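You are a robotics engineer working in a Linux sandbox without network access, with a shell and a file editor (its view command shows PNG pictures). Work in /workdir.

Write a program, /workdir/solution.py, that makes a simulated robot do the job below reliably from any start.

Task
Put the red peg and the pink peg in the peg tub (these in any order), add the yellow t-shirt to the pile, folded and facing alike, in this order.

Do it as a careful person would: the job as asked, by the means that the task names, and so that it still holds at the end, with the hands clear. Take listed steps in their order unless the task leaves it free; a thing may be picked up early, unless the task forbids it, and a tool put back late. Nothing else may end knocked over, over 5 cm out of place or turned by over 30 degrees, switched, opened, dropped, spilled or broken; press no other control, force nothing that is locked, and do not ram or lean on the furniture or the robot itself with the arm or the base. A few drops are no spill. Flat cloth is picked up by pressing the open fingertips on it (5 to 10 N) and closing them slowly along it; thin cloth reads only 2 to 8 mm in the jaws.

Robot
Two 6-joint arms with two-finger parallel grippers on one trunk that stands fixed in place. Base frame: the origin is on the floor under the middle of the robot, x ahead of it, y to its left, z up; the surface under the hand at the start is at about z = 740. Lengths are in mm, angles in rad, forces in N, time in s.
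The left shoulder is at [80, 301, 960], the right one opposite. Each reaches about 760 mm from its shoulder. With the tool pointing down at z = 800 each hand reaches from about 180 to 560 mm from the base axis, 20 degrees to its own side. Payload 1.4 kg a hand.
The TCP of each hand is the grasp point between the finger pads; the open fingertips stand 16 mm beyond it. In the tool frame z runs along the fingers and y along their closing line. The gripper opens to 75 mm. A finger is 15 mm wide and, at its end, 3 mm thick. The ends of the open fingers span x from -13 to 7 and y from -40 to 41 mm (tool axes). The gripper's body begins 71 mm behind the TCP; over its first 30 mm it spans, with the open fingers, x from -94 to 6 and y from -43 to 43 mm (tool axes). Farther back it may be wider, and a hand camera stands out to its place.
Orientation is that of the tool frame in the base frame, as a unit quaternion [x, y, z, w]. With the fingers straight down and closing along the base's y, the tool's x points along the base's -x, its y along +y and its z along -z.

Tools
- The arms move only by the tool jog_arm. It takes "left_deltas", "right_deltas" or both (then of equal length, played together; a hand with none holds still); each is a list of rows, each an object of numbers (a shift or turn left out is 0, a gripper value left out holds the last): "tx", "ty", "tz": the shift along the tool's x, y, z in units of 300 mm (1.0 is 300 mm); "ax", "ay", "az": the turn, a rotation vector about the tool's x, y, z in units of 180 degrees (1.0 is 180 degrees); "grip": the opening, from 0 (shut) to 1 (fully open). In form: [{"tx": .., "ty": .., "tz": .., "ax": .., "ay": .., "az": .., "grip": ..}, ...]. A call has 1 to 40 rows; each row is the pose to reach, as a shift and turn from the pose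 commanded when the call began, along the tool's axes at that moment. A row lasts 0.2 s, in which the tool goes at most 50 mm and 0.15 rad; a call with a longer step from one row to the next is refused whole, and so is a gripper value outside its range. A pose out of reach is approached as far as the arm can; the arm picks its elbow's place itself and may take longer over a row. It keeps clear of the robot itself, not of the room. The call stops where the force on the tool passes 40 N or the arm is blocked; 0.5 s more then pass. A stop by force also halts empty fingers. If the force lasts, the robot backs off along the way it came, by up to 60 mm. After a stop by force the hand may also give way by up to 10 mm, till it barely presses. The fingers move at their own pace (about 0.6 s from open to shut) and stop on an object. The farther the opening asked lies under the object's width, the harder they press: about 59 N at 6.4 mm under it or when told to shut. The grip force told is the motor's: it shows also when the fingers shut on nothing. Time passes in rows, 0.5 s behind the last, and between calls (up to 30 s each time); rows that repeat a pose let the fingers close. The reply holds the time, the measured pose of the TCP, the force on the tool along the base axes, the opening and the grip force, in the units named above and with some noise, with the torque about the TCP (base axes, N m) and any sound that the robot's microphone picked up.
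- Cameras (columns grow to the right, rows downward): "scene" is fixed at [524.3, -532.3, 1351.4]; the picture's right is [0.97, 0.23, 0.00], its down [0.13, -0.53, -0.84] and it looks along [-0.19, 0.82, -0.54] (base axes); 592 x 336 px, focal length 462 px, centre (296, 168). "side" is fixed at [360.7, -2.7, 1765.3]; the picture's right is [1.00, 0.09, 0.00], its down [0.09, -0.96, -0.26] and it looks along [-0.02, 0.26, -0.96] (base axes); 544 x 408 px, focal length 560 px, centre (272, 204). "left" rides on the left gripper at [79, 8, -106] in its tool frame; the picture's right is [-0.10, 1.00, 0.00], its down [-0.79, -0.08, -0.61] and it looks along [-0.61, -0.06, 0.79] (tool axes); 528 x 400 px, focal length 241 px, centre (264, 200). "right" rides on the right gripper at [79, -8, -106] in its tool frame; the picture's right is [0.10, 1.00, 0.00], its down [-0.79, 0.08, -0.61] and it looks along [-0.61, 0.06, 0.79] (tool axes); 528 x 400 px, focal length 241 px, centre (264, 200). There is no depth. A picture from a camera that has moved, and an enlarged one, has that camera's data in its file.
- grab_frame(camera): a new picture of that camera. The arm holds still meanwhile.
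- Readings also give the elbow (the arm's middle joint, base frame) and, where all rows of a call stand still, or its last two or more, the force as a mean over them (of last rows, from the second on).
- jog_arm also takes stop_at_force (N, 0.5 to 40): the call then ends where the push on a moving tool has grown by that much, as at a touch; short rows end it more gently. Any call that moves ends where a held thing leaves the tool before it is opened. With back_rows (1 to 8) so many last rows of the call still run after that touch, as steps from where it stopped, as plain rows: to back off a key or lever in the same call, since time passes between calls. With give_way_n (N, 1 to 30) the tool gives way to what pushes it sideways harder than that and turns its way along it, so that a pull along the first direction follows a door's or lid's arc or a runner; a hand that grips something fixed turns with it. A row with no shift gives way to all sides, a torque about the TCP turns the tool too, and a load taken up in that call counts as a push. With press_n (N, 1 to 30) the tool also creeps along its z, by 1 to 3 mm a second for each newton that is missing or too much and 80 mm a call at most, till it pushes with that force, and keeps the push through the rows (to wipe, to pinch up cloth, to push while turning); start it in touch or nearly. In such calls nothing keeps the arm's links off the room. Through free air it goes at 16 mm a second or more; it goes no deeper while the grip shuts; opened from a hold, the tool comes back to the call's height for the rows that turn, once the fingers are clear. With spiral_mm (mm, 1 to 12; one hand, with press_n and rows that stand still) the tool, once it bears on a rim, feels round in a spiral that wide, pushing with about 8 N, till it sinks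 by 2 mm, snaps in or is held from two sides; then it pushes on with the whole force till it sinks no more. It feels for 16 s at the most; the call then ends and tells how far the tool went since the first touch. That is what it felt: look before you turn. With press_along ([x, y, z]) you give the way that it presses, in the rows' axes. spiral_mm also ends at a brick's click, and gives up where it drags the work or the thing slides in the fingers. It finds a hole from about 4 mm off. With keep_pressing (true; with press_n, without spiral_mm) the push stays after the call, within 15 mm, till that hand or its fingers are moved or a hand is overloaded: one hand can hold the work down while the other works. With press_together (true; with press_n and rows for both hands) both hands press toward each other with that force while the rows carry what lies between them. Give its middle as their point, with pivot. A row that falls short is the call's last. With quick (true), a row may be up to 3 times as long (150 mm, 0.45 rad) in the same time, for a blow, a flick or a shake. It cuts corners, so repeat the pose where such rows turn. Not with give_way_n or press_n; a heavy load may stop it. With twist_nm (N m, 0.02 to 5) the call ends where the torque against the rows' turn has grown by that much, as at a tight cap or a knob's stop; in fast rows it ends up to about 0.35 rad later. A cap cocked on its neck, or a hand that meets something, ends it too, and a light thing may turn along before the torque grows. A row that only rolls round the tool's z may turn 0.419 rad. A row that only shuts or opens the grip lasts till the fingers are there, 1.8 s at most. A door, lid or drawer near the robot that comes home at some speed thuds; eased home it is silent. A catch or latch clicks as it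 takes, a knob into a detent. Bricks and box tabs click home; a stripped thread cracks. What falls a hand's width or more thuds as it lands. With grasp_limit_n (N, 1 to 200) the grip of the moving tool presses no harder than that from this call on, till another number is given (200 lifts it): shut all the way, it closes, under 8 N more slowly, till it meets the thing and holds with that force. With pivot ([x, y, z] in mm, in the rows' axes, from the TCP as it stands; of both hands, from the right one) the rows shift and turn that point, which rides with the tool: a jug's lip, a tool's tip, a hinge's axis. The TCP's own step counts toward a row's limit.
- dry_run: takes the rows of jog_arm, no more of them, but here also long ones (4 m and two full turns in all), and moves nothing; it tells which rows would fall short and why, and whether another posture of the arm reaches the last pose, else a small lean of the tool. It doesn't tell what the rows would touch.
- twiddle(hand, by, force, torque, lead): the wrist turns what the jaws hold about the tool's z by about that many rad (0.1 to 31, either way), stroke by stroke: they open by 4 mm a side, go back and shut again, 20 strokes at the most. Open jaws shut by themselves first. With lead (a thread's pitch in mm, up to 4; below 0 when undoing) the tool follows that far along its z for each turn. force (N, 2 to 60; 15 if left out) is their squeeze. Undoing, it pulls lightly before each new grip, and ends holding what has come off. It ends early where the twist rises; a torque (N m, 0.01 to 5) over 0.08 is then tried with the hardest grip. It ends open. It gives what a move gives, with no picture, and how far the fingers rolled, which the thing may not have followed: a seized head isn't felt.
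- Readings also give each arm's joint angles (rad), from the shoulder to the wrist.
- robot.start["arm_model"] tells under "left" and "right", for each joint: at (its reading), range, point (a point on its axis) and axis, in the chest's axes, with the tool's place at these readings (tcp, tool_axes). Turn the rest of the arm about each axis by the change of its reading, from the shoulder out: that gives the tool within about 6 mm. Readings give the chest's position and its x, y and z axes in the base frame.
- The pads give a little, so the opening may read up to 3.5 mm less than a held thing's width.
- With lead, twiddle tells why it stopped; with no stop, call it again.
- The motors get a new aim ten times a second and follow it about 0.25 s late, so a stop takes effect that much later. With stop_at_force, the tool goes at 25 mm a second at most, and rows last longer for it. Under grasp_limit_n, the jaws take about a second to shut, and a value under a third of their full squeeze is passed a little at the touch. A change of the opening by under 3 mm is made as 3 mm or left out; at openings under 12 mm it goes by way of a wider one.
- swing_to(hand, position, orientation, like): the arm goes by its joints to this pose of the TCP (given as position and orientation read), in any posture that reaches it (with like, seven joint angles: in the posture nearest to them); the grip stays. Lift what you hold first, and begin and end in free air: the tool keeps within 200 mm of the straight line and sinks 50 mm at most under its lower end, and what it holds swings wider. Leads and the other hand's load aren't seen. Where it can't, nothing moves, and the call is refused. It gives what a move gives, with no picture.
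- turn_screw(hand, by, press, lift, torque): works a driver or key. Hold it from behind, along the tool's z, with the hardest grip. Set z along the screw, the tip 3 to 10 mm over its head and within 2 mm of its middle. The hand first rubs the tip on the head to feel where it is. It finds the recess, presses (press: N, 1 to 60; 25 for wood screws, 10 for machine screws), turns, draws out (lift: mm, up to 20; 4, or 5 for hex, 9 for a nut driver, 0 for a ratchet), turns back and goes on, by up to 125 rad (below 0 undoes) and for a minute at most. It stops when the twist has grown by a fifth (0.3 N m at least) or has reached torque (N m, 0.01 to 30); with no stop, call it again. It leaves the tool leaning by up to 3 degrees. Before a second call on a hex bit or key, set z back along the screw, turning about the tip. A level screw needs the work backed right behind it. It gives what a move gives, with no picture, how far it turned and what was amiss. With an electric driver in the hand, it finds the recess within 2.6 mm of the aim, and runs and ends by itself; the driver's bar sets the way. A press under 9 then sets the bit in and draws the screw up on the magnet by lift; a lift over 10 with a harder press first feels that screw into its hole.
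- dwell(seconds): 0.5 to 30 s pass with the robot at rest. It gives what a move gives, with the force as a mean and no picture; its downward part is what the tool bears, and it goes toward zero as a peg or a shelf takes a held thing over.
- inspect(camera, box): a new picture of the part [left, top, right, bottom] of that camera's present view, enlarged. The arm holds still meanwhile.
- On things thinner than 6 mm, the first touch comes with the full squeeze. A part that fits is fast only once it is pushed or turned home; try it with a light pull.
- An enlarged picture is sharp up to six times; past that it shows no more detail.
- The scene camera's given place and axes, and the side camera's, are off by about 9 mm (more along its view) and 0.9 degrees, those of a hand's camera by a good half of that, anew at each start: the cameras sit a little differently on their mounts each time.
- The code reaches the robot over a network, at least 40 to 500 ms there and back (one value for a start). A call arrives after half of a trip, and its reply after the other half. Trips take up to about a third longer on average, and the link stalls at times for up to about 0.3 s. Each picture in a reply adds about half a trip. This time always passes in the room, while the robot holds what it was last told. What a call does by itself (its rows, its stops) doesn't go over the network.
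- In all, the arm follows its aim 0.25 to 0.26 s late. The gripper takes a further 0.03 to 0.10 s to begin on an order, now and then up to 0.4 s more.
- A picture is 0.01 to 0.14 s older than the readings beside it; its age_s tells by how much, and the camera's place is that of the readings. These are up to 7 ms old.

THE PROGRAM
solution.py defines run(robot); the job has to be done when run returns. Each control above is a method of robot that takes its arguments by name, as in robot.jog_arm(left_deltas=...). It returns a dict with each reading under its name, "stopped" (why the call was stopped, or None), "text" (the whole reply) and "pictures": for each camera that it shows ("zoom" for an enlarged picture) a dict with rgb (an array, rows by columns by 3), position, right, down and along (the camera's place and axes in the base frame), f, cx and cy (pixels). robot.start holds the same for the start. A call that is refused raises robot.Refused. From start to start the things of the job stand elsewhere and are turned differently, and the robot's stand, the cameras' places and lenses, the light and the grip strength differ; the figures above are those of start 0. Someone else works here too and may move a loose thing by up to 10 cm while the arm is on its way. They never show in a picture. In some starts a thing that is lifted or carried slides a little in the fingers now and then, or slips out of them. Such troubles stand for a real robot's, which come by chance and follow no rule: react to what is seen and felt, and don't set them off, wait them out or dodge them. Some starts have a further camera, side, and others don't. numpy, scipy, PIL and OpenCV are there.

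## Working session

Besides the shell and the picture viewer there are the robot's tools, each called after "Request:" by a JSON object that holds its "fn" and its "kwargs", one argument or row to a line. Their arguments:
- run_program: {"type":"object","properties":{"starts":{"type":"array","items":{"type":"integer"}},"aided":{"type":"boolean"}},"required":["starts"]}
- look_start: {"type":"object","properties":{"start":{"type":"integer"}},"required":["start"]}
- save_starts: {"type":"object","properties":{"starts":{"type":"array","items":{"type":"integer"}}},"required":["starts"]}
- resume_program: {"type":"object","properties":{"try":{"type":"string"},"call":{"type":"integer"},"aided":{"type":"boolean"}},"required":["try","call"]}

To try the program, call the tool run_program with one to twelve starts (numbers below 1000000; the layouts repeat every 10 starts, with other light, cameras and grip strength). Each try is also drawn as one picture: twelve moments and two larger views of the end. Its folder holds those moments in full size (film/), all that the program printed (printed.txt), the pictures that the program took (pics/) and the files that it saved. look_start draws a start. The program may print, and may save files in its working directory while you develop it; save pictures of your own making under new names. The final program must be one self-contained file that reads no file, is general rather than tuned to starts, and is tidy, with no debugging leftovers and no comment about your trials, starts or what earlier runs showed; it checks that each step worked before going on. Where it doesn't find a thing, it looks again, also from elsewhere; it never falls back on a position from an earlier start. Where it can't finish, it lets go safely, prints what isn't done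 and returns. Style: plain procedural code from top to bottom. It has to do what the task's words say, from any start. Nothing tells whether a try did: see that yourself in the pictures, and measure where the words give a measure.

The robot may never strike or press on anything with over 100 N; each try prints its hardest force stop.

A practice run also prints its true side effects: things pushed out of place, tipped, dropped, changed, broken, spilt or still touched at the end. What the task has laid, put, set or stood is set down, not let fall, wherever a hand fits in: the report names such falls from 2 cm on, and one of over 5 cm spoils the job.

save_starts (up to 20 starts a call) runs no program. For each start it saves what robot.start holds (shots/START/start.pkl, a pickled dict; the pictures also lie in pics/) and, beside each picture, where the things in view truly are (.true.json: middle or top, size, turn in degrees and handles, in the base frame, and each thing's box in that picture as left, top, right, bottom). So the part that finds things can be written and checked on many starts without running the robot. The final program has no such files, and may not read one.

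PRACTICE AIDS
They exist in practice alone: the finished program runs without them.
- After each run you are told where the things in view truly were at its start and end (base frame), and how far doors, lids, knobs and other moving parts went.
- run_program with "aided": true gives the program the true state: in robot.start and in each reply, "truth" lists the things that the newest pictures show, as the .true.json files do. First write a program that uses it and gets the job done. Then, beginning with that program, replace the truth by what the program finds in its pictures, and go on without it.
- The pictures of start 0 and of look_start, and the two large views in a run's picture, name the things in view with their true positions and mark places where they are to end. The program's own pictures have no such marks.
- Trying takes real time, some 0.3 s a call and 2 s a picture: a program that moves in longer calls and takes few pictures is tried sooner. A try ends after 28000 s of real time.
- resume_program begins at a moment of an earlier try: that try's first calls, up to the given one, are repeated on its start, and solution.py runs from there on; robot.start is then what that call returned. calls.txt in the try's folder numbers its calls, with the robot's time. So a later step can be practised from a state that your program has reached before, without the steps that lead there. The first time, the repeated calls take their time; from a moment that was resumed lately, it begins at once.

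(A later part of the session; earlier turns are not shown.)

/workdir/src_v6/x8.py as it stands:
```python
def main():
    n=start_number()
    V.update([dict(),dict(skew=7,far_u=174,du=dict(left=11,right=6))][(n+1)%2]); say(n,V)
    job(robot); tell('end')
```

```bash
cd /workdir && ls && cat mk.sh && wc -l src/*.py && cat src/a_head.py src/b_arm.py
```

```text
__pycache__
an1.py
an2.py
an3.py
an4.py
clear.py
e1.py
e2.py
e3.py
e4.py
e5.py
e6.py
e7.py
e8.py
kin.py
lib.py
mk.sh
mock.py
mont.py
pb.py
pics
poses.pkl
pv.py
rect.py
rr.py
runs
rv.py
sa.py
see.py
shots
sm.sh
solution.py
src
src_v1
src_v2
src_v3
src_v4
src_v5
src_v6
start0
summ.py
sv.py
sz.py
t1.py
t10.py
t11.py
t2.py
t3.py
t4.py
t5.py
t6.py
t7.py
t8.py
t9.py
v
vv.py
#!/bin/sh
cd /workdir/src && cat a_head.py b_arm.py c_see.py d_pegs.py $(ls e_*.py 2>/dev/null) z_dev.py $1 > ../solution.py && python3 -m py_compile ../solution.py
  116 src/a_head.py
  266 src/b_arm.py
  270 src/c_see.py
  183 src/d_pegs.py
  454 src/e_cloth.py
   21 src/st.py
    7 src/x1.py
   37 src/x10.py
   37 src/x11.py
    9 src/x12.py
   25 src/x2.py
   19 src/x3.py
   23 src/x4.py
   38 src/x5.py
   19 src/x6.py
   26 src/x7.py
    4 src/x8.py
   28 src/x9.py
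   46 src/z_dev.py
 1628 total
"""Put two pegs in the peg tub, then fold the yellow t-shirt and lay it on the pile.

Lengths are in mm and angles in degrees unless a name says otherwise. A hand's pose is
that of its fingertips, in the base frame, after the correction found by calibrate().
"""
import re
from collections import namedtuple

import cv2
import numpy as np
from scipy.spatial.transform import Rotation

HANDS = ("left", "right")
SIDE = {"left": 1, "right": -1}
TABLE = 740.0
CLOTH = TABLE + 2
UP = np.array([0.0, 0.0, 1.0])

# The robot: the fingertip in the tool frame, and per joint its dead band (which grows with
# the arm's reach), how far it droops past its command, its unread sag and its stiffness.
TIP = np.array([5.0, 0.0, 16.0])
PLAY = np.radians([0.43, 0.46, 1.1, 1.4, 0.85, 1.0])
PLAY_PER_REACH = np.radians([0.0, 0.29, 0.0, 0.0, 0.0, 0.0]) / 100
DROOP = np.radians([0.0, 0.2, 0.22, 0.0, 0.0, 0.0])
SAG = np.radians([0.0, -0.08, 0.0, -0.6, -0.55, -0.6]) / 100
CAMERA = np.array([79.0, 0.0, -106.0])
CLEAR_VIEW = np.array([-0.29, 0.0, 0.96])
STIFFNESS = np.array([160.0, 160.0, 160.0, 30.0, 30.0, 20.0]) * 1000

# The flat t-shirt: u runs from the hem to the collar, v to the left of its middle.
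HEM_CORNER = np.array([0.0, 166.5])
CUFF_CORNER = np.array([341.0, 261.0])
COLLAR = 449.0
HALF_OUTLINE = np.array([HEM_CORNER, (265, 166.5), (250, 205), CUFF_CORNER, (401, 156),
                         (438, 66), (COLLAR, 54), (437, 34), (434, 0)])
OUTLINE = np.vstack([HALF_OUTLINE[:-1] * [1, -1], HALF_OUTLINE[::-1]])

UNKNOWN, BARE, YELLOW, GREEN, RED, PINK, BLUE, OTHER = range(8)

robot = None
now = {}
arms = {}
whites = {}


class Failed(Exception):
    """A step did not work, or cannot be done."""


# ---------------------------------------------------------------- geometry

def unit(angle):
    return np.array([np.cos(np.radians(angle)), np.sin(np.radians(angle))])


def heading(d):
    return float(np.degrees(np.arctan2(d[1], d[0])))


def wrap(angle, period=360.0):
    return (angle + period / 2) % period - period / 2


def at(xy, z):
    return np.array([xy[0], xy[1], z], float)


def rotation(vector):
    return cv2.Rodrigues(np.asarray(vector, float))[0]


def rotation_vector(R):
    w = np.array([R[2, 1] - R[1, 2], R[0, 2] - R[2, 0], R[1, 0] - R[0, 1]]) / 2
    size = np.linalg.norm(w)
    return w * np.arctan2(size, (np.trace(R) - 1) / 2) / max(size, 1e-12)


def swing(tilt, toward):
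    """The rotation that swings the tips of fingers that point down by tilt toward a heading."""
    return rotation(at(np.radians(tilt) * unit(toward - 90), 0))


def tool(yaw, tilt=0.0, toward=None):
    """Fingers down, closing across yaw, their tips swung out by tilt (toward yaw if not told)."""
    return swing(tilt, yaw if toward is None else toward) @ rotation(np.radians(yaw) * UP) @ np.diag([-1.0, 1.0, -1.0])


def to_base(frame, uv):
    """A frame on the table is (x, y, angle)."""
    return np.asarray(uv, float) @ np.array([unit(frame[2]), unit(frame[2] + 90)]) + frame[:2]


def to_frame(frame, xy):
    return (np.asarray(xy, float)[..., :2] - frame[:2]) @ np.array([unit(frame[2]), unit(frame[2] + 90)]).T


def offsets(points, polygon):
    """Signed distances of points from a polygon's edge."""
    sides = np.roll(polygon, -1, 0) - polygon
    d = points[:, None] - polygon
    d = d - np.clip((d * sides).sum(2) / (sides ** 2).sum(1), 0, 1)[..., None] * sides
    k = (d ** 2).sum(2).argmin(1)
    d, sides = d[np.arange(len(d)), k], sides[k]
    return np.linalg.norm(d, axis=1) * np.sign(d[:, 0] * sides[:, 1] - d[:, 1] * sides[:, 0])


def robust_fit(residuals, start, spread, scales):
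    """Gauss-Newton with outliers weighted down and a normal prior around the start."""
    x = np.zeros(len(start))
    for scale in scales:
        e = residuals(start + x * spread)
        J = np.array([residuals(start + (x + d) * spread) - e for d in np.eye(len(x)) * 0.02]).T / 0.02
        w = 0.4 / (scale ** 2 + e ** 2)
        x = x - np.linalg.solve(J.T @ (J * w[:, None]) + np.eye(len(x)), J.T @ (w * e) + x)
    return start + x * spread


# ---------------------------------------------------------------- arms

def set_up_arms():
    now.update(robot.start if "left_position" in robot.start else robot.dwell(seconds=0.5))
    origin, axes = np.array(now["chest position"]), np.array(now["chest axes"])
    for hand in HANDS:
        model = robot.start["arm_model"][hand]
        limits = np.array(model["range"], float)
        used = limits[:, 1] - limits[:, 0] > 0.1
        axis = np.array(model["axis"])[used] @ axes
        u, _, v = np.linalg.svd((np.array(model["tool_axes"]) @ axes).T)
        arms[hand] = {
            "used": used, "limits": limits[used], "at": np.array(model["at"])[used],
            "point": np.array(model["point"])[used] @ axes + origin,
            "axis": axis / np.linalg.norm(axis, axis=1)[:, None],
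            "tcp": np.array(model["tcp"]) @ axes + origin, "tool": u @ v,
            "fix": np.zeros(12), "opening": 75.0, "adrift": False,
        }
        restart_from_reading(hand)


def joints(hand):
    return np.array(now[hand + "_joint angles"])[arms[hand]["used"]]


def chain(hand, q):
    """The TCP, the tool's axes, and the joints' points and axes, at the angles q."""
    arm = arms[hand]
    R, shift, points, axes = np.eye(3), np.zeros(3), [], []
    for point, axis, by in zip(arm["point"], arm["axis"], q - arm["at"]):
        points.append(R @ point + shift)
        axes.append(R @ axis)
        turn = rotation(axis * by)
        shift, R = shift + R @ (point - turn @ point), R @ turn
    return R @ arm["tcp"] + shift, R @ arm["tool"], np.array(points), np.array(axes)


def corrected(link, fix):
    """Where fingertips and tool truly are, with the joints' zero errors and their sag."""
    tcp, R, points, axes = link
    tip = tcp + R @ TIP
    lever = np.cross(axes, tcp + R @ [10, 0, -100] - points)[:, 2]
    error = fix[:6] + SAG * lever
    return tip + error @ np.cross(axes, tip - points), rotation(error @ axes) @ R


def pose(hand):
    return corrected(chain(hand, joints(hand)), arms[hand]["fix"])


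def solve_joints(hand, tip, R, q):
    """Joint readings near q that put the fingertips at this pose, or None."""
    arm = arms[hand]
    for _ in range(40):
        link = chain(hand, q)
        got, got_R = corrected(link, arm["fix"])
        error = np.r_[tip - got, 200 * rotation_vector(R @ got_R.T)]
        if np.linalg.norm(error) < 0.3:
            return q
        J = np.vstack([np.cross(link[3], got - link[2]).T, 200 * link[3].T])
        step = J.T @ np.linalg.solve(J @ J.T + 50 * np.eye(6), error)
        q = q + step * min(1.0, 0.4 / np.abs(step).max())
        q = np.clip(q, arm["limits"][:, 0] + 0.05, arm["limits"][:, 1] - 0.05)
    return None


def outward(hand, place):
    return heading(np.asarray(place[:2]) - arms[hand]["point"][0][:2])


def can_reach(hand, tip, R):
    """Whether the arm gets there with its elbow still well bent."""
    guess = np.array([np.radians(outward(hand, tip)), 0.5, 1.3, 1.0, 1.57, 0.0])
    q = solve_joints(hand, tip, R, guess)
    return (q is not None and q[2] > 0.75 - np.arccos(min(-R[2, 2], 1)) / 3
            and abs(q[3]) < arms[hand]["limits"][3, 1] - 0.1)


def reaching(hand, tip, yaw, least=0.0, toward=None):
    """The least tilted tool at this yaw that reaches tip."""
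    for tilt in np.arange(least, 86, 2.0):
        R = tool(yaw, tilt, outward(hand, tip) if toward is None else toward)
        if can_reach(hand, tip, R):
            return R
    raise Failed(f"the {hand} hand cannot reach {np.round(tip)}")


def leaned(hand, tip, R, near):
    """This pose and its joints, the tool leaning outward if the arm is too short for it otherwise."""
    for lean in range(0, 40, 2):
        axes = swing(lean, outward(hand, tip)) @ R
        q = solve_joints(hand, tip, axes, near)
        if q is not None and q[2] > 0.42:
            return (tip, axes), q
    raise Failed(f"the {hand} hand cannot reach {np.round(tip)}")


def command(hand, q, lead, push):
    """The pose to send so that the joints come to q from the side that lead tells, the fingertips pushing."""
    tcp, R, points, axes = chain(hand, q)
    play = PLAY + PLAY_PER_REACH * np.linalg.norm((tcp - points[0])[:2])
    load = np.cross(axes, tcp + R @ TIP - points) @ push / STIFFNESS
    limits = arms[hand]["limits"]
    return chain(hand, np.clip(q + play * lead - DROOP + load, limits[:, 0] + 0.01, limits[:, 1] - 0.01))[:2]


def aim_at_reading(hand):
    arms[hand].update(q=joints(hand), aim=pose(hand), lead=np.zeros(6), push=np.zeros(3))


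def restart_from_reading(hand):
    aim_at_reading(hand)
    arms[hand]["sent"] = chain(hand, joints(hand))[:2]


def fell_short(hand, within):
    """Whether the hand is off its aim; if so, it goes on from where it is."""
    arm = arms[hand]
    if np.linalg.norm(pose(hand)[0] - arm["aim"][0]) <= within:
        return False
    arm.update(q=joints(hand), aim=pose(hand), sent=command(hand, joints(hand), arm["lead"], arm["push"]))
    return True


def plan(paths, step):
    """Cut the paths into rows. Gives per hand a list of its states, one a row.

    A path is a list of (tip, tool, opening) or (tip, tool, opening, force to push with); None keeps a
    value. Each joint is commanded ahead of its motion by its dead band.
    """
    state = {h: {k: arms[h][k] for k in ("aim", "q", "lead", "push", "opening", "sent")} for h in paths}
    rows = {h: [] for h in paths}
    for goals, longest in zip(zip(*paths.values()), np.resize(step, 99)):
        legs, count = {}, 1
        for hand, (tip, R, opening, *push) in zip(paths, goals):
            old = state[hand]
            shift = np.zeros(3) if tip is None else np.asarray(tip, float) - old["aim"][0]
            turn = np.zeros(3) if R is None else rotation_vector(R @ old["aim"][1].T)
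            legs[hand] = (old, shift, turn, old["opening"] if opening is None else opening, push[0] if push else np.zeros(3))
            count = max(count, int(np.ceil(max(np.linalg.norm(shift) / longest, np.linalg.norm(turn) / 0.125) - 1e-6)))
        for part in np.arange(1, count + 1) / count:
            new = {}
            for hand, (old, shift, turn, opening, push) in legs.items():
                aim, q = leaned(hand, old["aim"][0] + shift * part, rotation(turn * part) @ old["aim"][1], state[hand]["q"])
                lead = np.clip(state[hand]["lead"] + (q - state[hand]["q"]) / 0.004, -1, 1)
                push = old["push"] + (push - old["push"]) * part
                new[hand] = dict(aim=aim, q=q, lead=lead, push=push, opening=opening, sent=command(hand, q, lead, push))
            add_rows(rows, state, new)
            state = new
    return rows


def add_rows(rows, last, new):
    """Add one step, split up where it is longer than a row may be."""
    gaps = {h: (new[h]["sent"][0] - last[h]["sent"][0],
                rotation_vector(new[h]["sent"][1] @ last[h]["sent"][1].T)) for h in new}
    count = 1 + int(max(max(np.linalg.norm(d) / 49, np.linalg.norm(r) / 0.147) for d, r in gaps.values()))
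    for hand, (shift, turn) in gaps.items():
        tcp, R = last[hand]["sent"]
        for part in np.arange(1, count + 1) / count:
            rows[hand].append(dict(new[hand], sent=(tcp + shift * part, rotation(turn * part) @ R)))


def as_deltas(hand, rows):
    tcp, R = arms[hand]["sent"]
    deltas = []
    for row in rows:
        values = np.r_[R.T @ (row["sent"][0] - tcp) / 300, rotation_vector(R.T @ row["sent"][1]) / np.pi,
                       row["opening"] / 75]
        deltas.append(dict(zip(("tx", "ty", "tz", "ax", "ay", "az", "grip"), map(float, values))))
    return deltas


def move(paths, step=40.0, **options):
    """Play the hands' paths together, step mm a row (or a step for each leg); True if they ran to their end."""
    rows = plan(paths, step)
    while any(rows.values()):
        now.update(robot.jog_arm(**{h + "_deltas": as_deltas(h, rows[h][:40]) for h in rows}, **options))
        cut = re.search(r"(?:stopped in|as far as the arm can:) row (\d+)", now["text"])
        played = max(int(cut[1]), 1) if cut else 40
        for hand in rows:
            arms[hand].update(rows[hand][:played][-1], adrift=arms[hand]["adrift"] or bool(cut))
        rows = {h: rows[h][played:] for h in rows}
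        trace(paths)  #dev
        if now["stopped"]:
            for hand in HANDS:
                restart_from_reading(hand)
                arms[hand]["adrift"] = True
            return False
        if cut and any([fell_short(hand, 15) for hand in rows]):
            return False
    return True


def realign(hand):
    """A call that ends early shifts the robot's commanded pose. In free air, set it to the one on record."""
    if arms[hand]["adrift"]:
        tcp, R = arms[hand]["sent"]
        try:
            now.update(robot.swing_to(hand=hand, position=tcp.tolist(), like=list(now[hand + "_joint angles"]),
                                      orientation=Rotation.from_matrix(R).as_quat().tolist()))
            arms[hand]["adrift"] = False
        except robot.Refused:
            fell_short(hand, 8)
        trace([hand]); say("realigned", arms[hand]["adrift"])  #dev


def is_clear(paths):
    """Whether the paths can be played without an arm meeting the robot."""
    try:
        rows = plan(paths, 60.0)
    except Failed:
        return False
    picked = np.unique(np.linspace(0, len(rows[next(iter(rows))]) - 1, 12).round().astype(int))
    reply = robot.dry_run(**{h + "_deltas": as_deltas(h, [rows[h][i] for i in picked]) for h in rows})
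    if "short" in reply["text"]: say("  dry", reply["text"][:260])  #dev
    return "short" not in reply["text"]


def settle(hands, within=3.5):
    """Take out what friction has left between the aim and the reading."""
    for _ in range(2):
        paths = {h: [(*arms[h]["aim"], None)] for h in hands
                 if np.linalg.norm(pose(h)[0] - arms[h]["aim"][0]) > within}
        if not paths:
            return
        for hand in paths:
            aim_at_reading(hand)
        move(paths)


def go(hand, tip, R, opening=None, clear=850.0):
    """Bring one hand to a pose, travelling no lower than clear and turning the way its wrist can."""
    here, here_R = arms[hand]["aim"]
    path = [(tip, R, opening)]
    if np.linalg.norm(tip[:2] - here[:2]) > 40:
        if tip[2] < clear:
            path.insert(0, (at(tip, clear), R, opening))
        rolls = [wrap(heading(-axes[:2, 0]) - outward(hand, p)) for p, axes in ((here, here_R), (tip, R))]
        if abs(rolls[0] - rolls[1]) > 90:
            middle = at((here + tip) / 2, max(clear, (here[2] + tip[2]) / 2))
            path.insert(0, (middle, reaching(hand, middle, outward(hand, middle) + np.mean(rolls)), opening))
        if here[2] < clear - 20:
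            path.insert(0, (at(here, clear), None, None))
    if not move({hand: path}):
        raise Failed(f"the {hand} hand was held up on its way")
    realign(hand)


def resting(hand):
    place = arms[hand]["point"][0][:2] + [210, SIDE[hand] * 60]
    return at(place, 930), tool(SIDE[hand] * 10), None


def rest(*hands):
    """Lift the hands and draw them back to their own sides."""
    paths = {}
    for hand in hands:
        tip = arms[hand]["aim"][0]
        lift = max(870 - tip[2], 0)
        paths[hand] = [(tip + at(-unit(outward(hand, tip)) * lift / 3 * (tip[0] > 400), lift), None, None), resting(hand)]
    if not move(paths):
        raise Failed("a hand was held up on its way back")
    for hand in hands:
        realign(hand)
```

```bash
cd /workdir && cat src/c_see.py
```

```text
# ---------------------------------------------------------------- pictures

def camera_pose(view, fix=None):
    """The place and axes of a view's camera; a hand's camera with its arm's correction."""
    if view["link"] is None:
        return view["place"], view["axes"]
    fix = arms[view["camera"]]["fix"] if fix is None else fix
    tip, R = corrected(view["link"], fix)
    return tip + R @ (view["place"] + fix[9:12] - TIP), R @ rotation(fix[6:9]) @ view["axes"]


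def project(view, points):
    place, axes = camera_pose(view)
    d = (points - place) @ axes
    return d[..., :2] / np.maximum(d[..., 2:], 1e-3) * view["f"] + view["centre"]


def on_plane(view, pixels, z, fix=None):
    """Where the pixels' rays meet the height z, and about how many mm a pixel spans there."""
    place, axes = camera_pose(view, fix)
    rays = np.c_[(pixels - view["centre"]) / view["f"], np.ones(len(pixels))] @ axes.T
    down = np.maximum(-rays[:, 2], 0.02)
    depth = (place[2] - z) / down
    span = depth * np.sqrt(np.linalg.norm(rays, axis=1) / down) / view["f"]
    return place[:2] + rays[:, :2] * depth[:, None], span


def hand_mask(view, opening):
    """The pixels of a hand camera that its own gripper covers."""
    mask = np.zeros(view["rgb"].shape[:2], np.uint8)
    tip, R = corrected(view["link"], arms[view["camera"]]["fix"])
    half = opening / 2
    parts = [[(x, s * y, z) for s in (-1, 1) for x, y, z in ((8, 70, -64), (-94, 70, -100), (20, 60, -90))]]
    for s in (-1, 1):
        parts.append([(x, s * (half + y), z) for x, y, z in
                      ((8, -2, 17), (8, 6, 17), (10, -3, -68), (10, 30, -52), (-35, -3, -68), (-14, -2, 17))])
    for part in parts:
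        corners = project(view, tip + (np.array(part) - TIP) @ R.T)
        cv2.fillConvexPoly(mask, cv2.convexHull(np.clip(corners, -3000, 3000).astype(np.int32)), 1)
    return mask > 0


def table_colour(view):
    """The colour of the bare table in this camera, which serves as its white."""
    grid = np.mgrid[260:740:10, -250:620:10].reshape(2, -1).T
    u, v = project(view, np.c_[grid, np.full(len(grid), TABLE)]).astype(int).T
    rows, columns = view["rgb"].shape[:2]
    inside = (u >= 0) & (u < columns) & (v >= 0) & (v < rows)
    colours = cv2.blur(view["rgb"], (3, 3))[v[inside], u[inside]] + 1.0
    colours = colours[(colours.min(1) > 0.6 * colours.max(1)) & (colours.max(1) < 250)]
    if len(colours) < 30:
        return np.array([1.03, 1.0, 0.85])
    colours = colours[colours.sum(1) >= np.median(colours.sum(1))]
    return np.median(colours / colours[:, 1:2], axis=0)


def colour_labels(rgb, white):
    image = cv2.GaussianBlur(rgb.astype(np.float32), (0, 0), 0.7) / white + 4
    a, b = np.log(image[..., 0] / image[..., 1]), np.log(image[..., 2] / image[..., 1])
    chroma, hue, light = np.hypot(a, b), np.degrees(np.arctan2(b, a)), image.max(2)
    labels = np.where(chroma < 0.38, BARE, OTHER).astype(np.uint8)
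    for label, least, first, last in ((OTHER, 0.2, -160, -115), (YELLOW, 0.38, -100, -65), (GREEN, 0.5, -165, -125),
                                      (RED, 0.38, -25, 14), (PINK, 0.25, 20, 50), (BLUE, 0.3, 115, 170)):
        labels[(chroma > least) & (hue > first) & (hue < last)] = label
    labels[light < 0.22 * np.percentile(light, 80)] = UNKNOWN
    return labels


def as_view(camera, picture):
    view = {"camera": camera, "rgb": picture["rgb"], "f": picture["f"], "link": None,
            "centre": np.array([picture["cx"], picture["cy"]]), "place": np.array(picture["position"], float),
            "axes": np.array([picture["right"], picture["down"], picture["along"]], float).T}
    if camera in HANDS:
        R = Rotation.from_quat(now[camera + "_orientation"]).as_matrix()
        view.update(link=chain(camera, joints(camera)), axes=R.T @ view["axes"],
                    place=(view["place"] - now[camera + "_position"]) @ R)
    if camera not in whites:
        whites[camera] = table_colour(view)
    view["labels"] = colour_labels(view["rgb"], whites[camera])
    if camera in HANDS:
        view["labels"][hand_mask(view, now[camera + "_grip_width"])] = UNKNOWN
    return view


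def look(camera):
    if camera in HANDS:
        now.update(robot.dwell(seconds=0.5))
    reply = robot.grab_frame(camera=camera)
    seen(reply)  #dev
    return as_view(camera, reply["pictures"][camera])


def viewpoint(hand, place, yaw, height):
    """The pose at this height from which the hand's camera has a place in clear view."""
    for tilt in np.arange(0, 50, 3.0):
        R = tool(yaw, tilt, outward(hand, place))
        camera, ray = R @ (CAMERA - TIP), R @ CLEAR_VIEW
        tip = at(place[:2] - camera[:2] - ray[:2] * (TABLE + 15 - height - camera[2]) / ray[2], height)
        if can_reach(hand, tip, R):
            return tip, R
    raise Failed(f"the {hand} hand cannot look at {np.round(place[:2])}")


def look_from_above(hand, place, yaw, height):
    go(hand, *viewpoint(hand, place, yaw, height), 75.0 if arms[hand]["opening"] else None)
    return look(hand)


def top_view(view, frame, box, z):
    """The labels on a 1 mm grid over box = (first u, last u, first v, last v) of a frame, at height z."""
    uv = np.moveaxis(np.mgrid[box[0]:box[1], box[2]:box[3]], 0, -1) + 0.5
    xy = to_base(frame, uv)
    pixels = project(view, np.dstack([xy, np.full(xy.shape[:2], z)])) - 0.5
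    return cv2.remap(view["labels"], np.clip(pixels, -9, 9000).astype(np.float32), None, cv2.INTER_NEAREST)


def blobs(mask, bridge):
    """The connected parts of a mask, gaps and holes closed, as arrays of grid points; largest first."""
    kernel = cv2.getStructuringElement(cv2.MORPH_ELLIPSE, (bridge, bridge))
    closed = cv2.morphologyEx(mask.astype(np.uint8), cv2.MORPH_CLOSE, kernel)
    found = []
    for contour in cv2.findContours(closed, cv2.RETR_EXTERNAL, cv2.CHAIN_APPROX_SIMPLE)[0]:
        if cv2.contourArea(contour) > 150:
            found.append(np.argwhere(cv2.drawContours(np.zeros_like(closed), [contour], 0, 1, -1)) + 0.5)
    return sorted(found, key=len, reverse=True)


def rectangle(points):
    """The smallest rectangle round the points, as (x, y, angle of its length, length, width)."""
    (x, y), (a, b), angle = cv2.minAreaRect(points.astype(np.float32))
    return np.array([x, y, wrap(angle + (90 if b > a else 0), 180), max(a, b), min(a, b)])


def find_things(view, colours, z, bridge):
    """The patches of a colour, or of several together, on the table, as arrays of base (x, y)."""
    box = (180, 860, -260, 740)
    labels = top_view(view, np.zeros(3), box, z)
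    return [points + [box[0], box[2]] for points in blobs(np.isin(labels, colours), bridge)]


def cloth_edge(view, most):
    """Pixels along which yellow meets the bare table."""
    labels, near = view["labels"], np.ones((3, 3), np.uint8)
    yellow, bare = (labels == YELLOW).astype(np.uint8), (labels == BARE).astype(np.uint8)
    yellow = cv2.morphologyEx(yellow, cv2.MORPH_OPEN, np.ones((5, 5), np.uint8))
    edge = (yellow & cv2.dilate(bare, near)) | (bare & cv2.dilate(yellow, near))
    edge &= cv2.erode((labels == YELLOW).astype(np.uint8) | bare, np.ones((5, 5), np.uint8), borderValue=0)
    pixels = np.argwhere(edge)[:, ::-1] + 0.5
    return pixels[np.linspace(0, len(pixels) - 1, min(most, len(pixels))).astype(int)]


# ---------------------------------------------------------------- finding the shirt, calibration

def search_shirt(views):
    """The flat shirt's frame, roughly, from any views: the placing of the outline that covers most yellow."""
    box, cell = (40, 940, -500, 700), 10
    votes = 0
    for view in views:
        labels = top_view(view, np.zeros(3), box, CLOTH)
        votes = votes + cv2.resize((labels == YELLOW) - 0.5 * (labels == BARE), None, fx=1 / cell, fy=1 / cell,
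                                   interpolation=cv2.INTER_AREA)
    best, middle = (0.0, None), np.array([225.0, 0.0])
    for angle in range(-180, 180, 5):
        shape = to_base(np.array([320, 320, angle]), OUTLINE - middle) / cell
        mask = cv2.fillPoly(np.zeros((64, 64), np.float32), [shape[:, ::-1].round().astype(np.int32)], 1)
        score = cv2.filter2D(np.clip(votes, -1, 1), -1, mask / mask.sum(), borderType=cv2.BORDER_CONSTANT)
        if score.max() > best[0]:
            place = (np.array(np.unravel_index(score.argmax(), score.shape)) + 0.5) * cell + [box[0], box[2]]
            best = score.max(), np.r_[place - unit(angle) * middle[0], angle]
    return best[1] if best[0] > 0.5 else None


def shirt_edge(view, frame, most):
    """The cloth's edge pixels that lie near the outline in this frame, and are seen sharply."""
    pixels = cloth_edge(view, 2000)
    points, span = on_plane(view, pixels, CLOTH)
    pixels = pixels[(np.abs(offsets(to_frame(frame, points), OUTLINE)) < 25 + 15 * span) & (span < 3.2)]
    return pixels[np.linspace(0, len(pixels) - 1, min(most, len(pixels))).astype(int)]


def fit_shirt(views, frame, side=-1):
    """The shirt's frame fitted to the edges seen (for side 1, to its left ones), and the share that it explains."""
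    points = np.vstack([on_plane(v, shirt_edge(v, frame, 300), CLOTH)[0] for v in views])
    if side > 0:
        points = points[to_frame(frame, points)[:, 1] > -40]
    if len(points) < 40:
        return frame, 0.0
    frame = robust_fit(lambda f: offsets(to_frame(f, points), OUTLINE), frame, np.array([50, 50, 15]),
                       (30, 20, 12, 8, 5, 3, 3))
    return frame, float(np.mean(np.abs(offsets(to_frame(frame, points), OUTLINE)) < 7))


def find_fingertips(views):
    """The open fingertips in the tool frame and in the picture: they alone stay dark in all views."""
    light = np.max([cv2.GaussianBlur(v["rgb"].max(2) / np.percentile(v["rgb"].max(2), 80), (0, 0), 0.7)
                    for v in views], axis=0)
    points = np.array([[5.5, -40.2, 16], [5.5, 40.2, 16]])
    d = (points - views[0]["place"]) @ views[0]["axes"]
    found = []
    for u, v in (d[:, :2] / d[:, 2:] * views[0]["f"] + views[0]["centre"] - 25).astype(int):
        patch = light[v:v + 55, u:u + 50]
        dark = patch < (np.percentile(patch, 3) + np.percentile(patch, 80)) / 2
        _, parts, sizes, _ = cv2.connectedComponentsWithStats(dark.astype(np.uint8))
        rows, columns = np.nonzero(parts == 1 + sizes[1:, cv2.CC_STAT_AREA].argmax())
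        found.append((u + columns[rows <= rows.min() + 1].mean() + 0.5, v + rows.min()))
    return points, np.array(found)


def calibration_views(frame):
    """Each hand looks at the shirt from high up and from where it will later work."""
    views = {}
    x, y = to_base(frame, (225, 0)) - [225, 0]
    for hand, s in SIDE.items():
        views[hand] = []
        for dx, dy, z, yaw, tilt, toward in ((60, 160, 990, -15, 10, None), (190, 110, 990, -90, 14, None),
                                             (270, 210, 860, 10, 22, 10), (170, 60, 920, 45, 10, None),
                                             (60, -90, 860, -55, 27, -55)):
            tip = np.array([max(x + dx, 300), np.clip(y, -50, 110) + s * dy, z])
            go(hand, tip, reaching(hand, tip, s * yaw, tilt, None if toward is None else s * toward), 75.0)
            views[hand].append(look(hand))
        rest(hand)
    return views


def calibrate(views, frame):
    """Fit the joints' zero errors, the cameras' mounts and the shirt's frame so that all views agree."""
    edges = {h: [shirt_edge(v, frame, 90) for v in views[h]] for h in HANDS}
    tips = {h: find_fingertips(views[h]) for h in HANDS}

    def misfits(x):
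        found = []
        for hand, fix in zip(HANDS, x[:24].reshape(2, 12)):
            for view, pixels in zip(views[hand], edges[hand]):
                points, span = on_plane(view, pixels, CLOTH, fix)
                found.append(offsets(to_frame(x[24:], points), OUTLINE) / (0.6 * span + 0.25))
            view = views[hand][0]
            d = (tips[hand][0] - view["place"] - fix[9:12]) @ rotation(fix[6:9]) @ view["axes"]
            found.append(np.tile((d[:, :2] / d[:, 2:] * view["f"] + view["centre"] - tips[hand][1]).ravel(), 12))
        return found

    spread = np.repeat([0.012, 0.04, 0.008, 4.5], 3)
    x = robust_fit(lambda x: np.concatenate(misfits(x)), np.r_[np.zeros(24), frame],
                   np.r_[spread, spread, 30, 30, 8], (20, 12, 8, 5, 3, 2, 2, 2))
    errors = [np.median(np.abs(e)) for e in misfits(x) if len(e) > 20]
    say("calibration", np.round(errors, 1), x[24:].round(1), np.degrees(x[:6]).round(1), np.degrees(x[12:18]).round(1))  #dev
    if len(errors) < 9 or np.mean(np.array(errors) < 3) < 0.85:
        return None
    for hand, fix in zip(HANDS, x[:24].reshape(2, 12)):
        arms[hand]["fix"] = fix
        arms[hand]["aim"] = corrected(chain(hand, arms[hand]["q"]), fix)
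    return x[24:]


def find_shirt_and_calibrate():
    views = [as_view(camera, picture) for camera, picture in robot.start["pictures"].items()]
    rest(*HANDS)
    for attempt in range(3):
        frame = search_shirt(views)
        if frame is not None:
            frame = fit_shirt(views, frame)[0]
            frame = calibrate(calibration_views(frame), frame)
        if frame is not None:
            return frame
        views = [look("scene")]
        for hand, s in SIDE.items():
            views.append(look_from_above(hand, np.array([440 + 30 * attempt, 80 + s * 80]), -s * 70, 1000))
            rest(hand)
    raise Failed("the flat yellow t-shirt was not found")
```

```bash
cd /workdir && cat src/d_pegs.py src/z_dev.py src/x8.py
```

```text
# ---------------------------------------------------------------- pegs

PEG_HEIGHT = 16.0
TUB_RIM = TABLE + 35
PILE_TOP = TABLE + 42
PILE_SIZE = np.array([229.0, 189.0])
SEARCH_PLACES = ((360, 310), (600, 450), (380, 500), (280, 270), (500, 260), (280, 400), (380, 60), (560, -60), (560, 620))


def nearest(candidates, near):
    return min(candidates, key=lambda c: np.linalg.norm(c[:2] - near[:2])) if candidates else None


def is_whole(view, thing, z):
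    """Whether nothing hides the border of a rectangle."""
    length, width = int(thing[3] / 2) + 6, int(thing[4] / 2) + 6
    return np.mean(top_view(view, thing[:3], (-length, length, -width, width), z) == UNKNOWN) < 0.02


def see_peg(view, colour, near, z=TABLE + PEG_HEIGHT / 2, shortest=62):
    """The peg of this colour as a rectangle along its middle line, or None."""
    pegs = []
    for points in find_things(view, colour, z, 9):
        frame = np.r_[points.mean(0), wrap(heading(np.linalg.eigh(np.cov(points.T))[1][:, 1]), 180)]
        u, v = to_frame(frame, points).T
        if shortest < np.ptp(u) < 110 and np.ptp(v) < 36:
            pegs.append(np.r_[to_base(frame, ((u.min() + u.max()) / 2, 0)), frame[2], np.ptp(u), np.ptp(v)])
    return nearest(pegs, near)


def see_tub(view, near):
    """The tub's rim as a rectangle, or None."""
    tubs = [rectangle(points) for points in find_things(view, GREEN, TUB_RIM, 13) if len(points) > 5000]
    return nearest([t for t in tubs if 100 < t[3] < 175 and 60 < t[4] < 125 and t[1] > -100], near)


def see_pile(view, near):
    """The top of the pile as a rectangle along its length, with the yellow shirt if that lies on it; or None."""
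    for colours, z in ((BLUE, PILE_TOP - 10), ((BLUE, YELLOW), PILE_TOP + 10)):
        piles = [rectangle(points) for points in find_things(view, colours, z, 25) if len(points) > 22000]
        piles = [p for p in piles if 200 < p[3] < 290 and 165 < p[4] < 260 and p[1] > 120]
        if piles:
            pile = nearest(piles, near)
            return pile if abs(pile[2]) < 45 else np.r_[pile[:2], wrap(pile[2], 90), pile[4], pile[3]]
    return None


def search(name, see, near, yaw, z, height):
    """Look where a thing is expected, then from other places, till it lies wholly in view."""
    places = [near] + list(SEARCH_PLACES)
    for attempt in range(14):
        if not places:
            break
        place = np.array(places.pop(0), float)
        try:
            view = look_from_above("left", place, yaw + (0, 30, -30)[attempt % 3], height)
        except Failed:
            continue
        found = see(view, near)
        if found is not None and is_whole(view, found, z) and np.linalg.norm(found[:2] - place[:2]) < 70:
            return view, found
        if found is None and attempt == 0:
            found = see(look("scene"), near)
        if found is not None:
            places.insert(0, found)
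    raise Failed(f"the {name} was not found")


def find_tub(near):
    return search("peg tub", see_tub, near, 70, TUB_RIM, 940)


def find_pile(near, yaw=10):
    return search("pile", see_pile, near, yaw, PILE_TOP, 1010)[1]


def release_pose(tub, across):
    """The pose for letting go of a peg in the tub: as low as the fingers fit in over its near wall."""
    out = outward("left", tub)
    side = unit(tub[2] + 90) * np.sign(unit(tub[2] + 90) @ unit(out))
    place, choices = tub[:2] + side * across, []
    for off in (0, -15, 15, -28, 28):
        for yaw in (tub[2] + off - 180, tub[2] + off, tub[2] + off + 180):
            if not -60 <= yaw - out <= 108:
                continue
            try:
                R = reaching("left", at(place, TABLE + 20), yaw)
            except Failed:
                continue
            roll = np.degrees(np.arctan2(R[:2, 2] @ side, -R[2, 2]))
            pitch = np.degrees(np.arcsin(-R[2, 0]))
            gap = 44 + across - 14 * np.cos(np.radians(roll))
            z = max(TABLE + 8 + 11 * abs(R[2, 1]) + 0.6 * max(pitch - 24, 0),
                    TUB_RIM + 2 + 14 * np.sin(np.radians(roll)) - gap * np.tan(np.radians(70 - max(roll, 0))))
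            choices.append((z + 0.15 * abs(off) + 0.2 * abs(pitch), at(place, z), yaw, pitch))
    if not choices:
        raise Failed("the peg tub is out of reach")
    return min(choices, key=lambda c: c[0])[1:]


def holds_peg():
    return 6 < now["left_grip_width"] < 30


def pick_peg(name, colour, near, pitch, pile):
    """Take the peg by its middle, the tool pitched as it will be in the tub as far as there is room."""
    for _ in range(4):
        view, peg = search(name, lambda view, near: see_peg(view, colour, near), near, 0, TABLE, 900)
        floor = TABLE
        if np.all(np.abs(to_frame(pile, peg)) < pile[3:] / 2):
            floor = PILE_TOP
            raised = see_peg(view, colour, peg, floor + PEG_HEIGHT / 2, 45)
            peg = peg if raised is None else raised
        for tilt in np.arange(min(pitch, 24), -25, -8):
            grip = at(peg[:2] + unit(peg[2]) * tilt / 10, floor + 4)
            try:
                R = reaching("left", grip + UP * 45, peg[2], tilt, peg[2])
            except Failed:
                R = reaching("left", grip + UP * 45, peg[2])
            path = [(at(grip, 860), reaching("left", at(grip, 860), peg[2]), 36.0), (grip + UP * 45, R, None)]
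            if is_clear({"left": path + [(grip, R, None)]}):
                break
        else:
            raise Failed(f"the {name} is out of reach")
        move({"left": path}, step=(40, 20))
        near, again = peg, see_peg(look("left"), colour, peg, floor + PEG_HEIGHT / 2, 40)
        say(name, peg.round(), None if again is None else again.round())  #dev
        if again is not None and np.all(np.abs(to_frame(peg, again)) < (22, 7)) and abs(wrap(again[2] - peg[2], 180)) < 14:
            break
    grip[:2] += unit(peg[2] + 90) * (0 if again is None else np.clip(to_frame(peg, again)[1], -7, 7))
    if move({"left": [(grip + UP * 24, R, None), (grip, R, None)]}, step=7):
        settle(["left"], 6)
        move({"left": [(None, None, 0.0)]}, grasp_limit_n=25)
    move({"left": [(grip + UP * 25, None, None), (at(grip, PILE_TOP + 45), path[0][1], None)]}, step=25)
    return peg, holds_peg()


def place_peg(tub, across, pile):
    """Carry the peg round the pile to the tub, see that the tub is still there, and set the peg down in it."""
    for _ in range(3):
        tip, yaw, _ = release_pose(tub, across)
        above = at(tip[:2] - unit(outward("left", tip)) * 25, TUB_RIM + 65)
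        corner = np.array([min(tip[0], pile[0] + 170), min(tip[1], pile[1] - 130), PILE_TOP + 45])
        way = [corner, above] if arms["left"]["aim"][0][0] < corner[0] - 60 else [above]
        path = [(p, reaching("left", p, yaw + outward("left", p) - outward("left", above)), None) for p in way]
        if not move({"left": path}, step=35) or not holds_peg():
            return tub
        labels = top_view(look("left"), tub[:3], (-60, 60, -36, 36), TUB_RIM - 8)
        say("tub", tub.round(), np.bincount(labels.ravel(), minlength=8))  #dev
        if np.mean(labels == GREEN) > 0.2 and np.mean(labels == BARE) < 0.1:
            break
        tub = find_tub(tub)[1]
    tip, yaw, _ = release_pose(tub, across)
    R = reaching("left", tip + UP * 5, yaw)
    over = at(tip[:2] - unit(outward("left", tip)) * 6, TUB_RIM + 25)
    move({"left": [(over, reaching("left", over, yaw), None), (tip, R, None)]}, step=(15, 8))
    settle(["left"], 8)
    move({"left": [(None, None, now["left_grip_width"] + 10), (None, None, None),
                   (tip - R[:, 2] * 12 + UP * 25, None, None), (above, reaching("left", above, yaw), None)]},
         step=20, grasp_limit_n=200)
    return tub


def is_in_tub(view, colour, tub):
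    return (top_view(view, tub[:3], (-66, 66, -42, 42), TABLE + 20) == colour).sum() > 120


def put_pegs_in_tub(pile):
    pegs = {"red peg": (RED, 16), "pink peg": (PINK, -2)}
    view, tub = find_tub(np.array(SEARCH_PLACES[1], float))
    for name, (colour, across) in pegs.items():
        peg = np.array(SEARCH_PLACES[0], float)
        for _ in range(5):
            if is_in_tub(view, colour, tub):
                break
            peg, held = pick_peg(name, colour, peg, release_pose(tub, across)[2], pile)
            if held:
                view, tub = find_tub(place_peg(tub, across, pile))
    for name, (colour, _) in pegs.items():
        if not is_in_tub(view, colour, tub):
            raise Failed(f"the {name} is not in the tub")


import time, pickle, traceback
T0=time.time(); LOG=open('log.txt','w',buffering=1); NP=[0]; TRUTH={}
np.set_printoptions(suppress=True,linewidth=200)
import builtins
def say(*a): builtins.print(*a,file=LOG)
print=say
def trace(paths):
    import sys
    s=f"  {sys._getframe(2).f_code.co_name}:{sys._getframe(2).f_lineno} t={now['time']} r={time.time()-T0:.0f}"
    for h in paths:
        p=pose(h)[0]; s+=f" |{h[0]} {p.round().astype(int)} e{(p-arms[h]['aim'][0]).round().astype(int)} F{np.round(now[h+'_force']).astype(int)} w{now[h+'_grip_width']}"
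    say(s,now['stopped'] or '')
    for l in now['text'].split('\n'):
        if l and not l.startswith(('time','left_','right_','chest','left joints','right joints','truth','stops so far','stopped')): say('    >',l[:300])
def seen(reply):
    for t in reply.get('truth',[]): TRUTH[t['name']]=t
_as_view=as_view
def as_view(camera,picture):
    v=_as_view(camera,picture); NP[0]+=1
    c,R=camera_pose(v); pickle.dump(dict(v,place=c,axes=R,link=None,raw={k:v[k] for k in('place','axes','link')},truth=dict(TRUTH)),open(f'view{NP[0]:03d}_{camera}.pkl','wb')); say(f'  view{NP[0]:03d}_{camera}')
    return v
def shirt_truth():
    t=TRUTH.get('yellow t-shirt')
    if t: say('   truth',np.array(t['own_corners']).astype(int).tolist(),t['neck'],t['top_z'])
job=run
def sideview(near):
    rest('left'); go('right',at(to_base(near,(0,-215)),860),tool(near[2]+80,35)); look('right'); say('sideview'); rest('right')
def run(the_robot):
    global robot
    robot=the_robot; seen(robot.start)
    try: main()
    except Exception: say(traceback.format_exc())
def devlook(*cams):
    for c in cams:
        if c in robot.start['pictures']: seen(robot.grab_frame(camera=c))
    shirt_truth()
def start_number():
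    import os,re
    m=re.search(r'start(\d+)',os.getcwd()); say('cwd',os.getcwd())
    return int(m.group(1)) if m else int(sum(robot.start['left_position'])*10)

def tell(name):
    if 'truth' not in robot.start: return
    seen(robot.grab_frame(camera='scene')); t=TRUTH['yellow t-shirt']; b=TRUTH['folded blue t-shirt']; f=np.array([*b['centre'][:2],b['yaw']+90])
    say('TELL',name,t['top_z'],'neck',to_frame(f,t['neck']).round(),'centre',to_frame(f,t['centre']).round(),'corners',to_frame(f,t['corners']).round().astype(int).tolist(),'ends',to_frame(f,t['own_corners']).round().astype(int).tolist(),t['lies_open'])
def main():
    n=start_number()
    V.update([dict(),dict(comb=dict(left=(25,28),right=(-38,32)))][(n+1)%2]); say(n,V)
    job(robot); tell('end')
```

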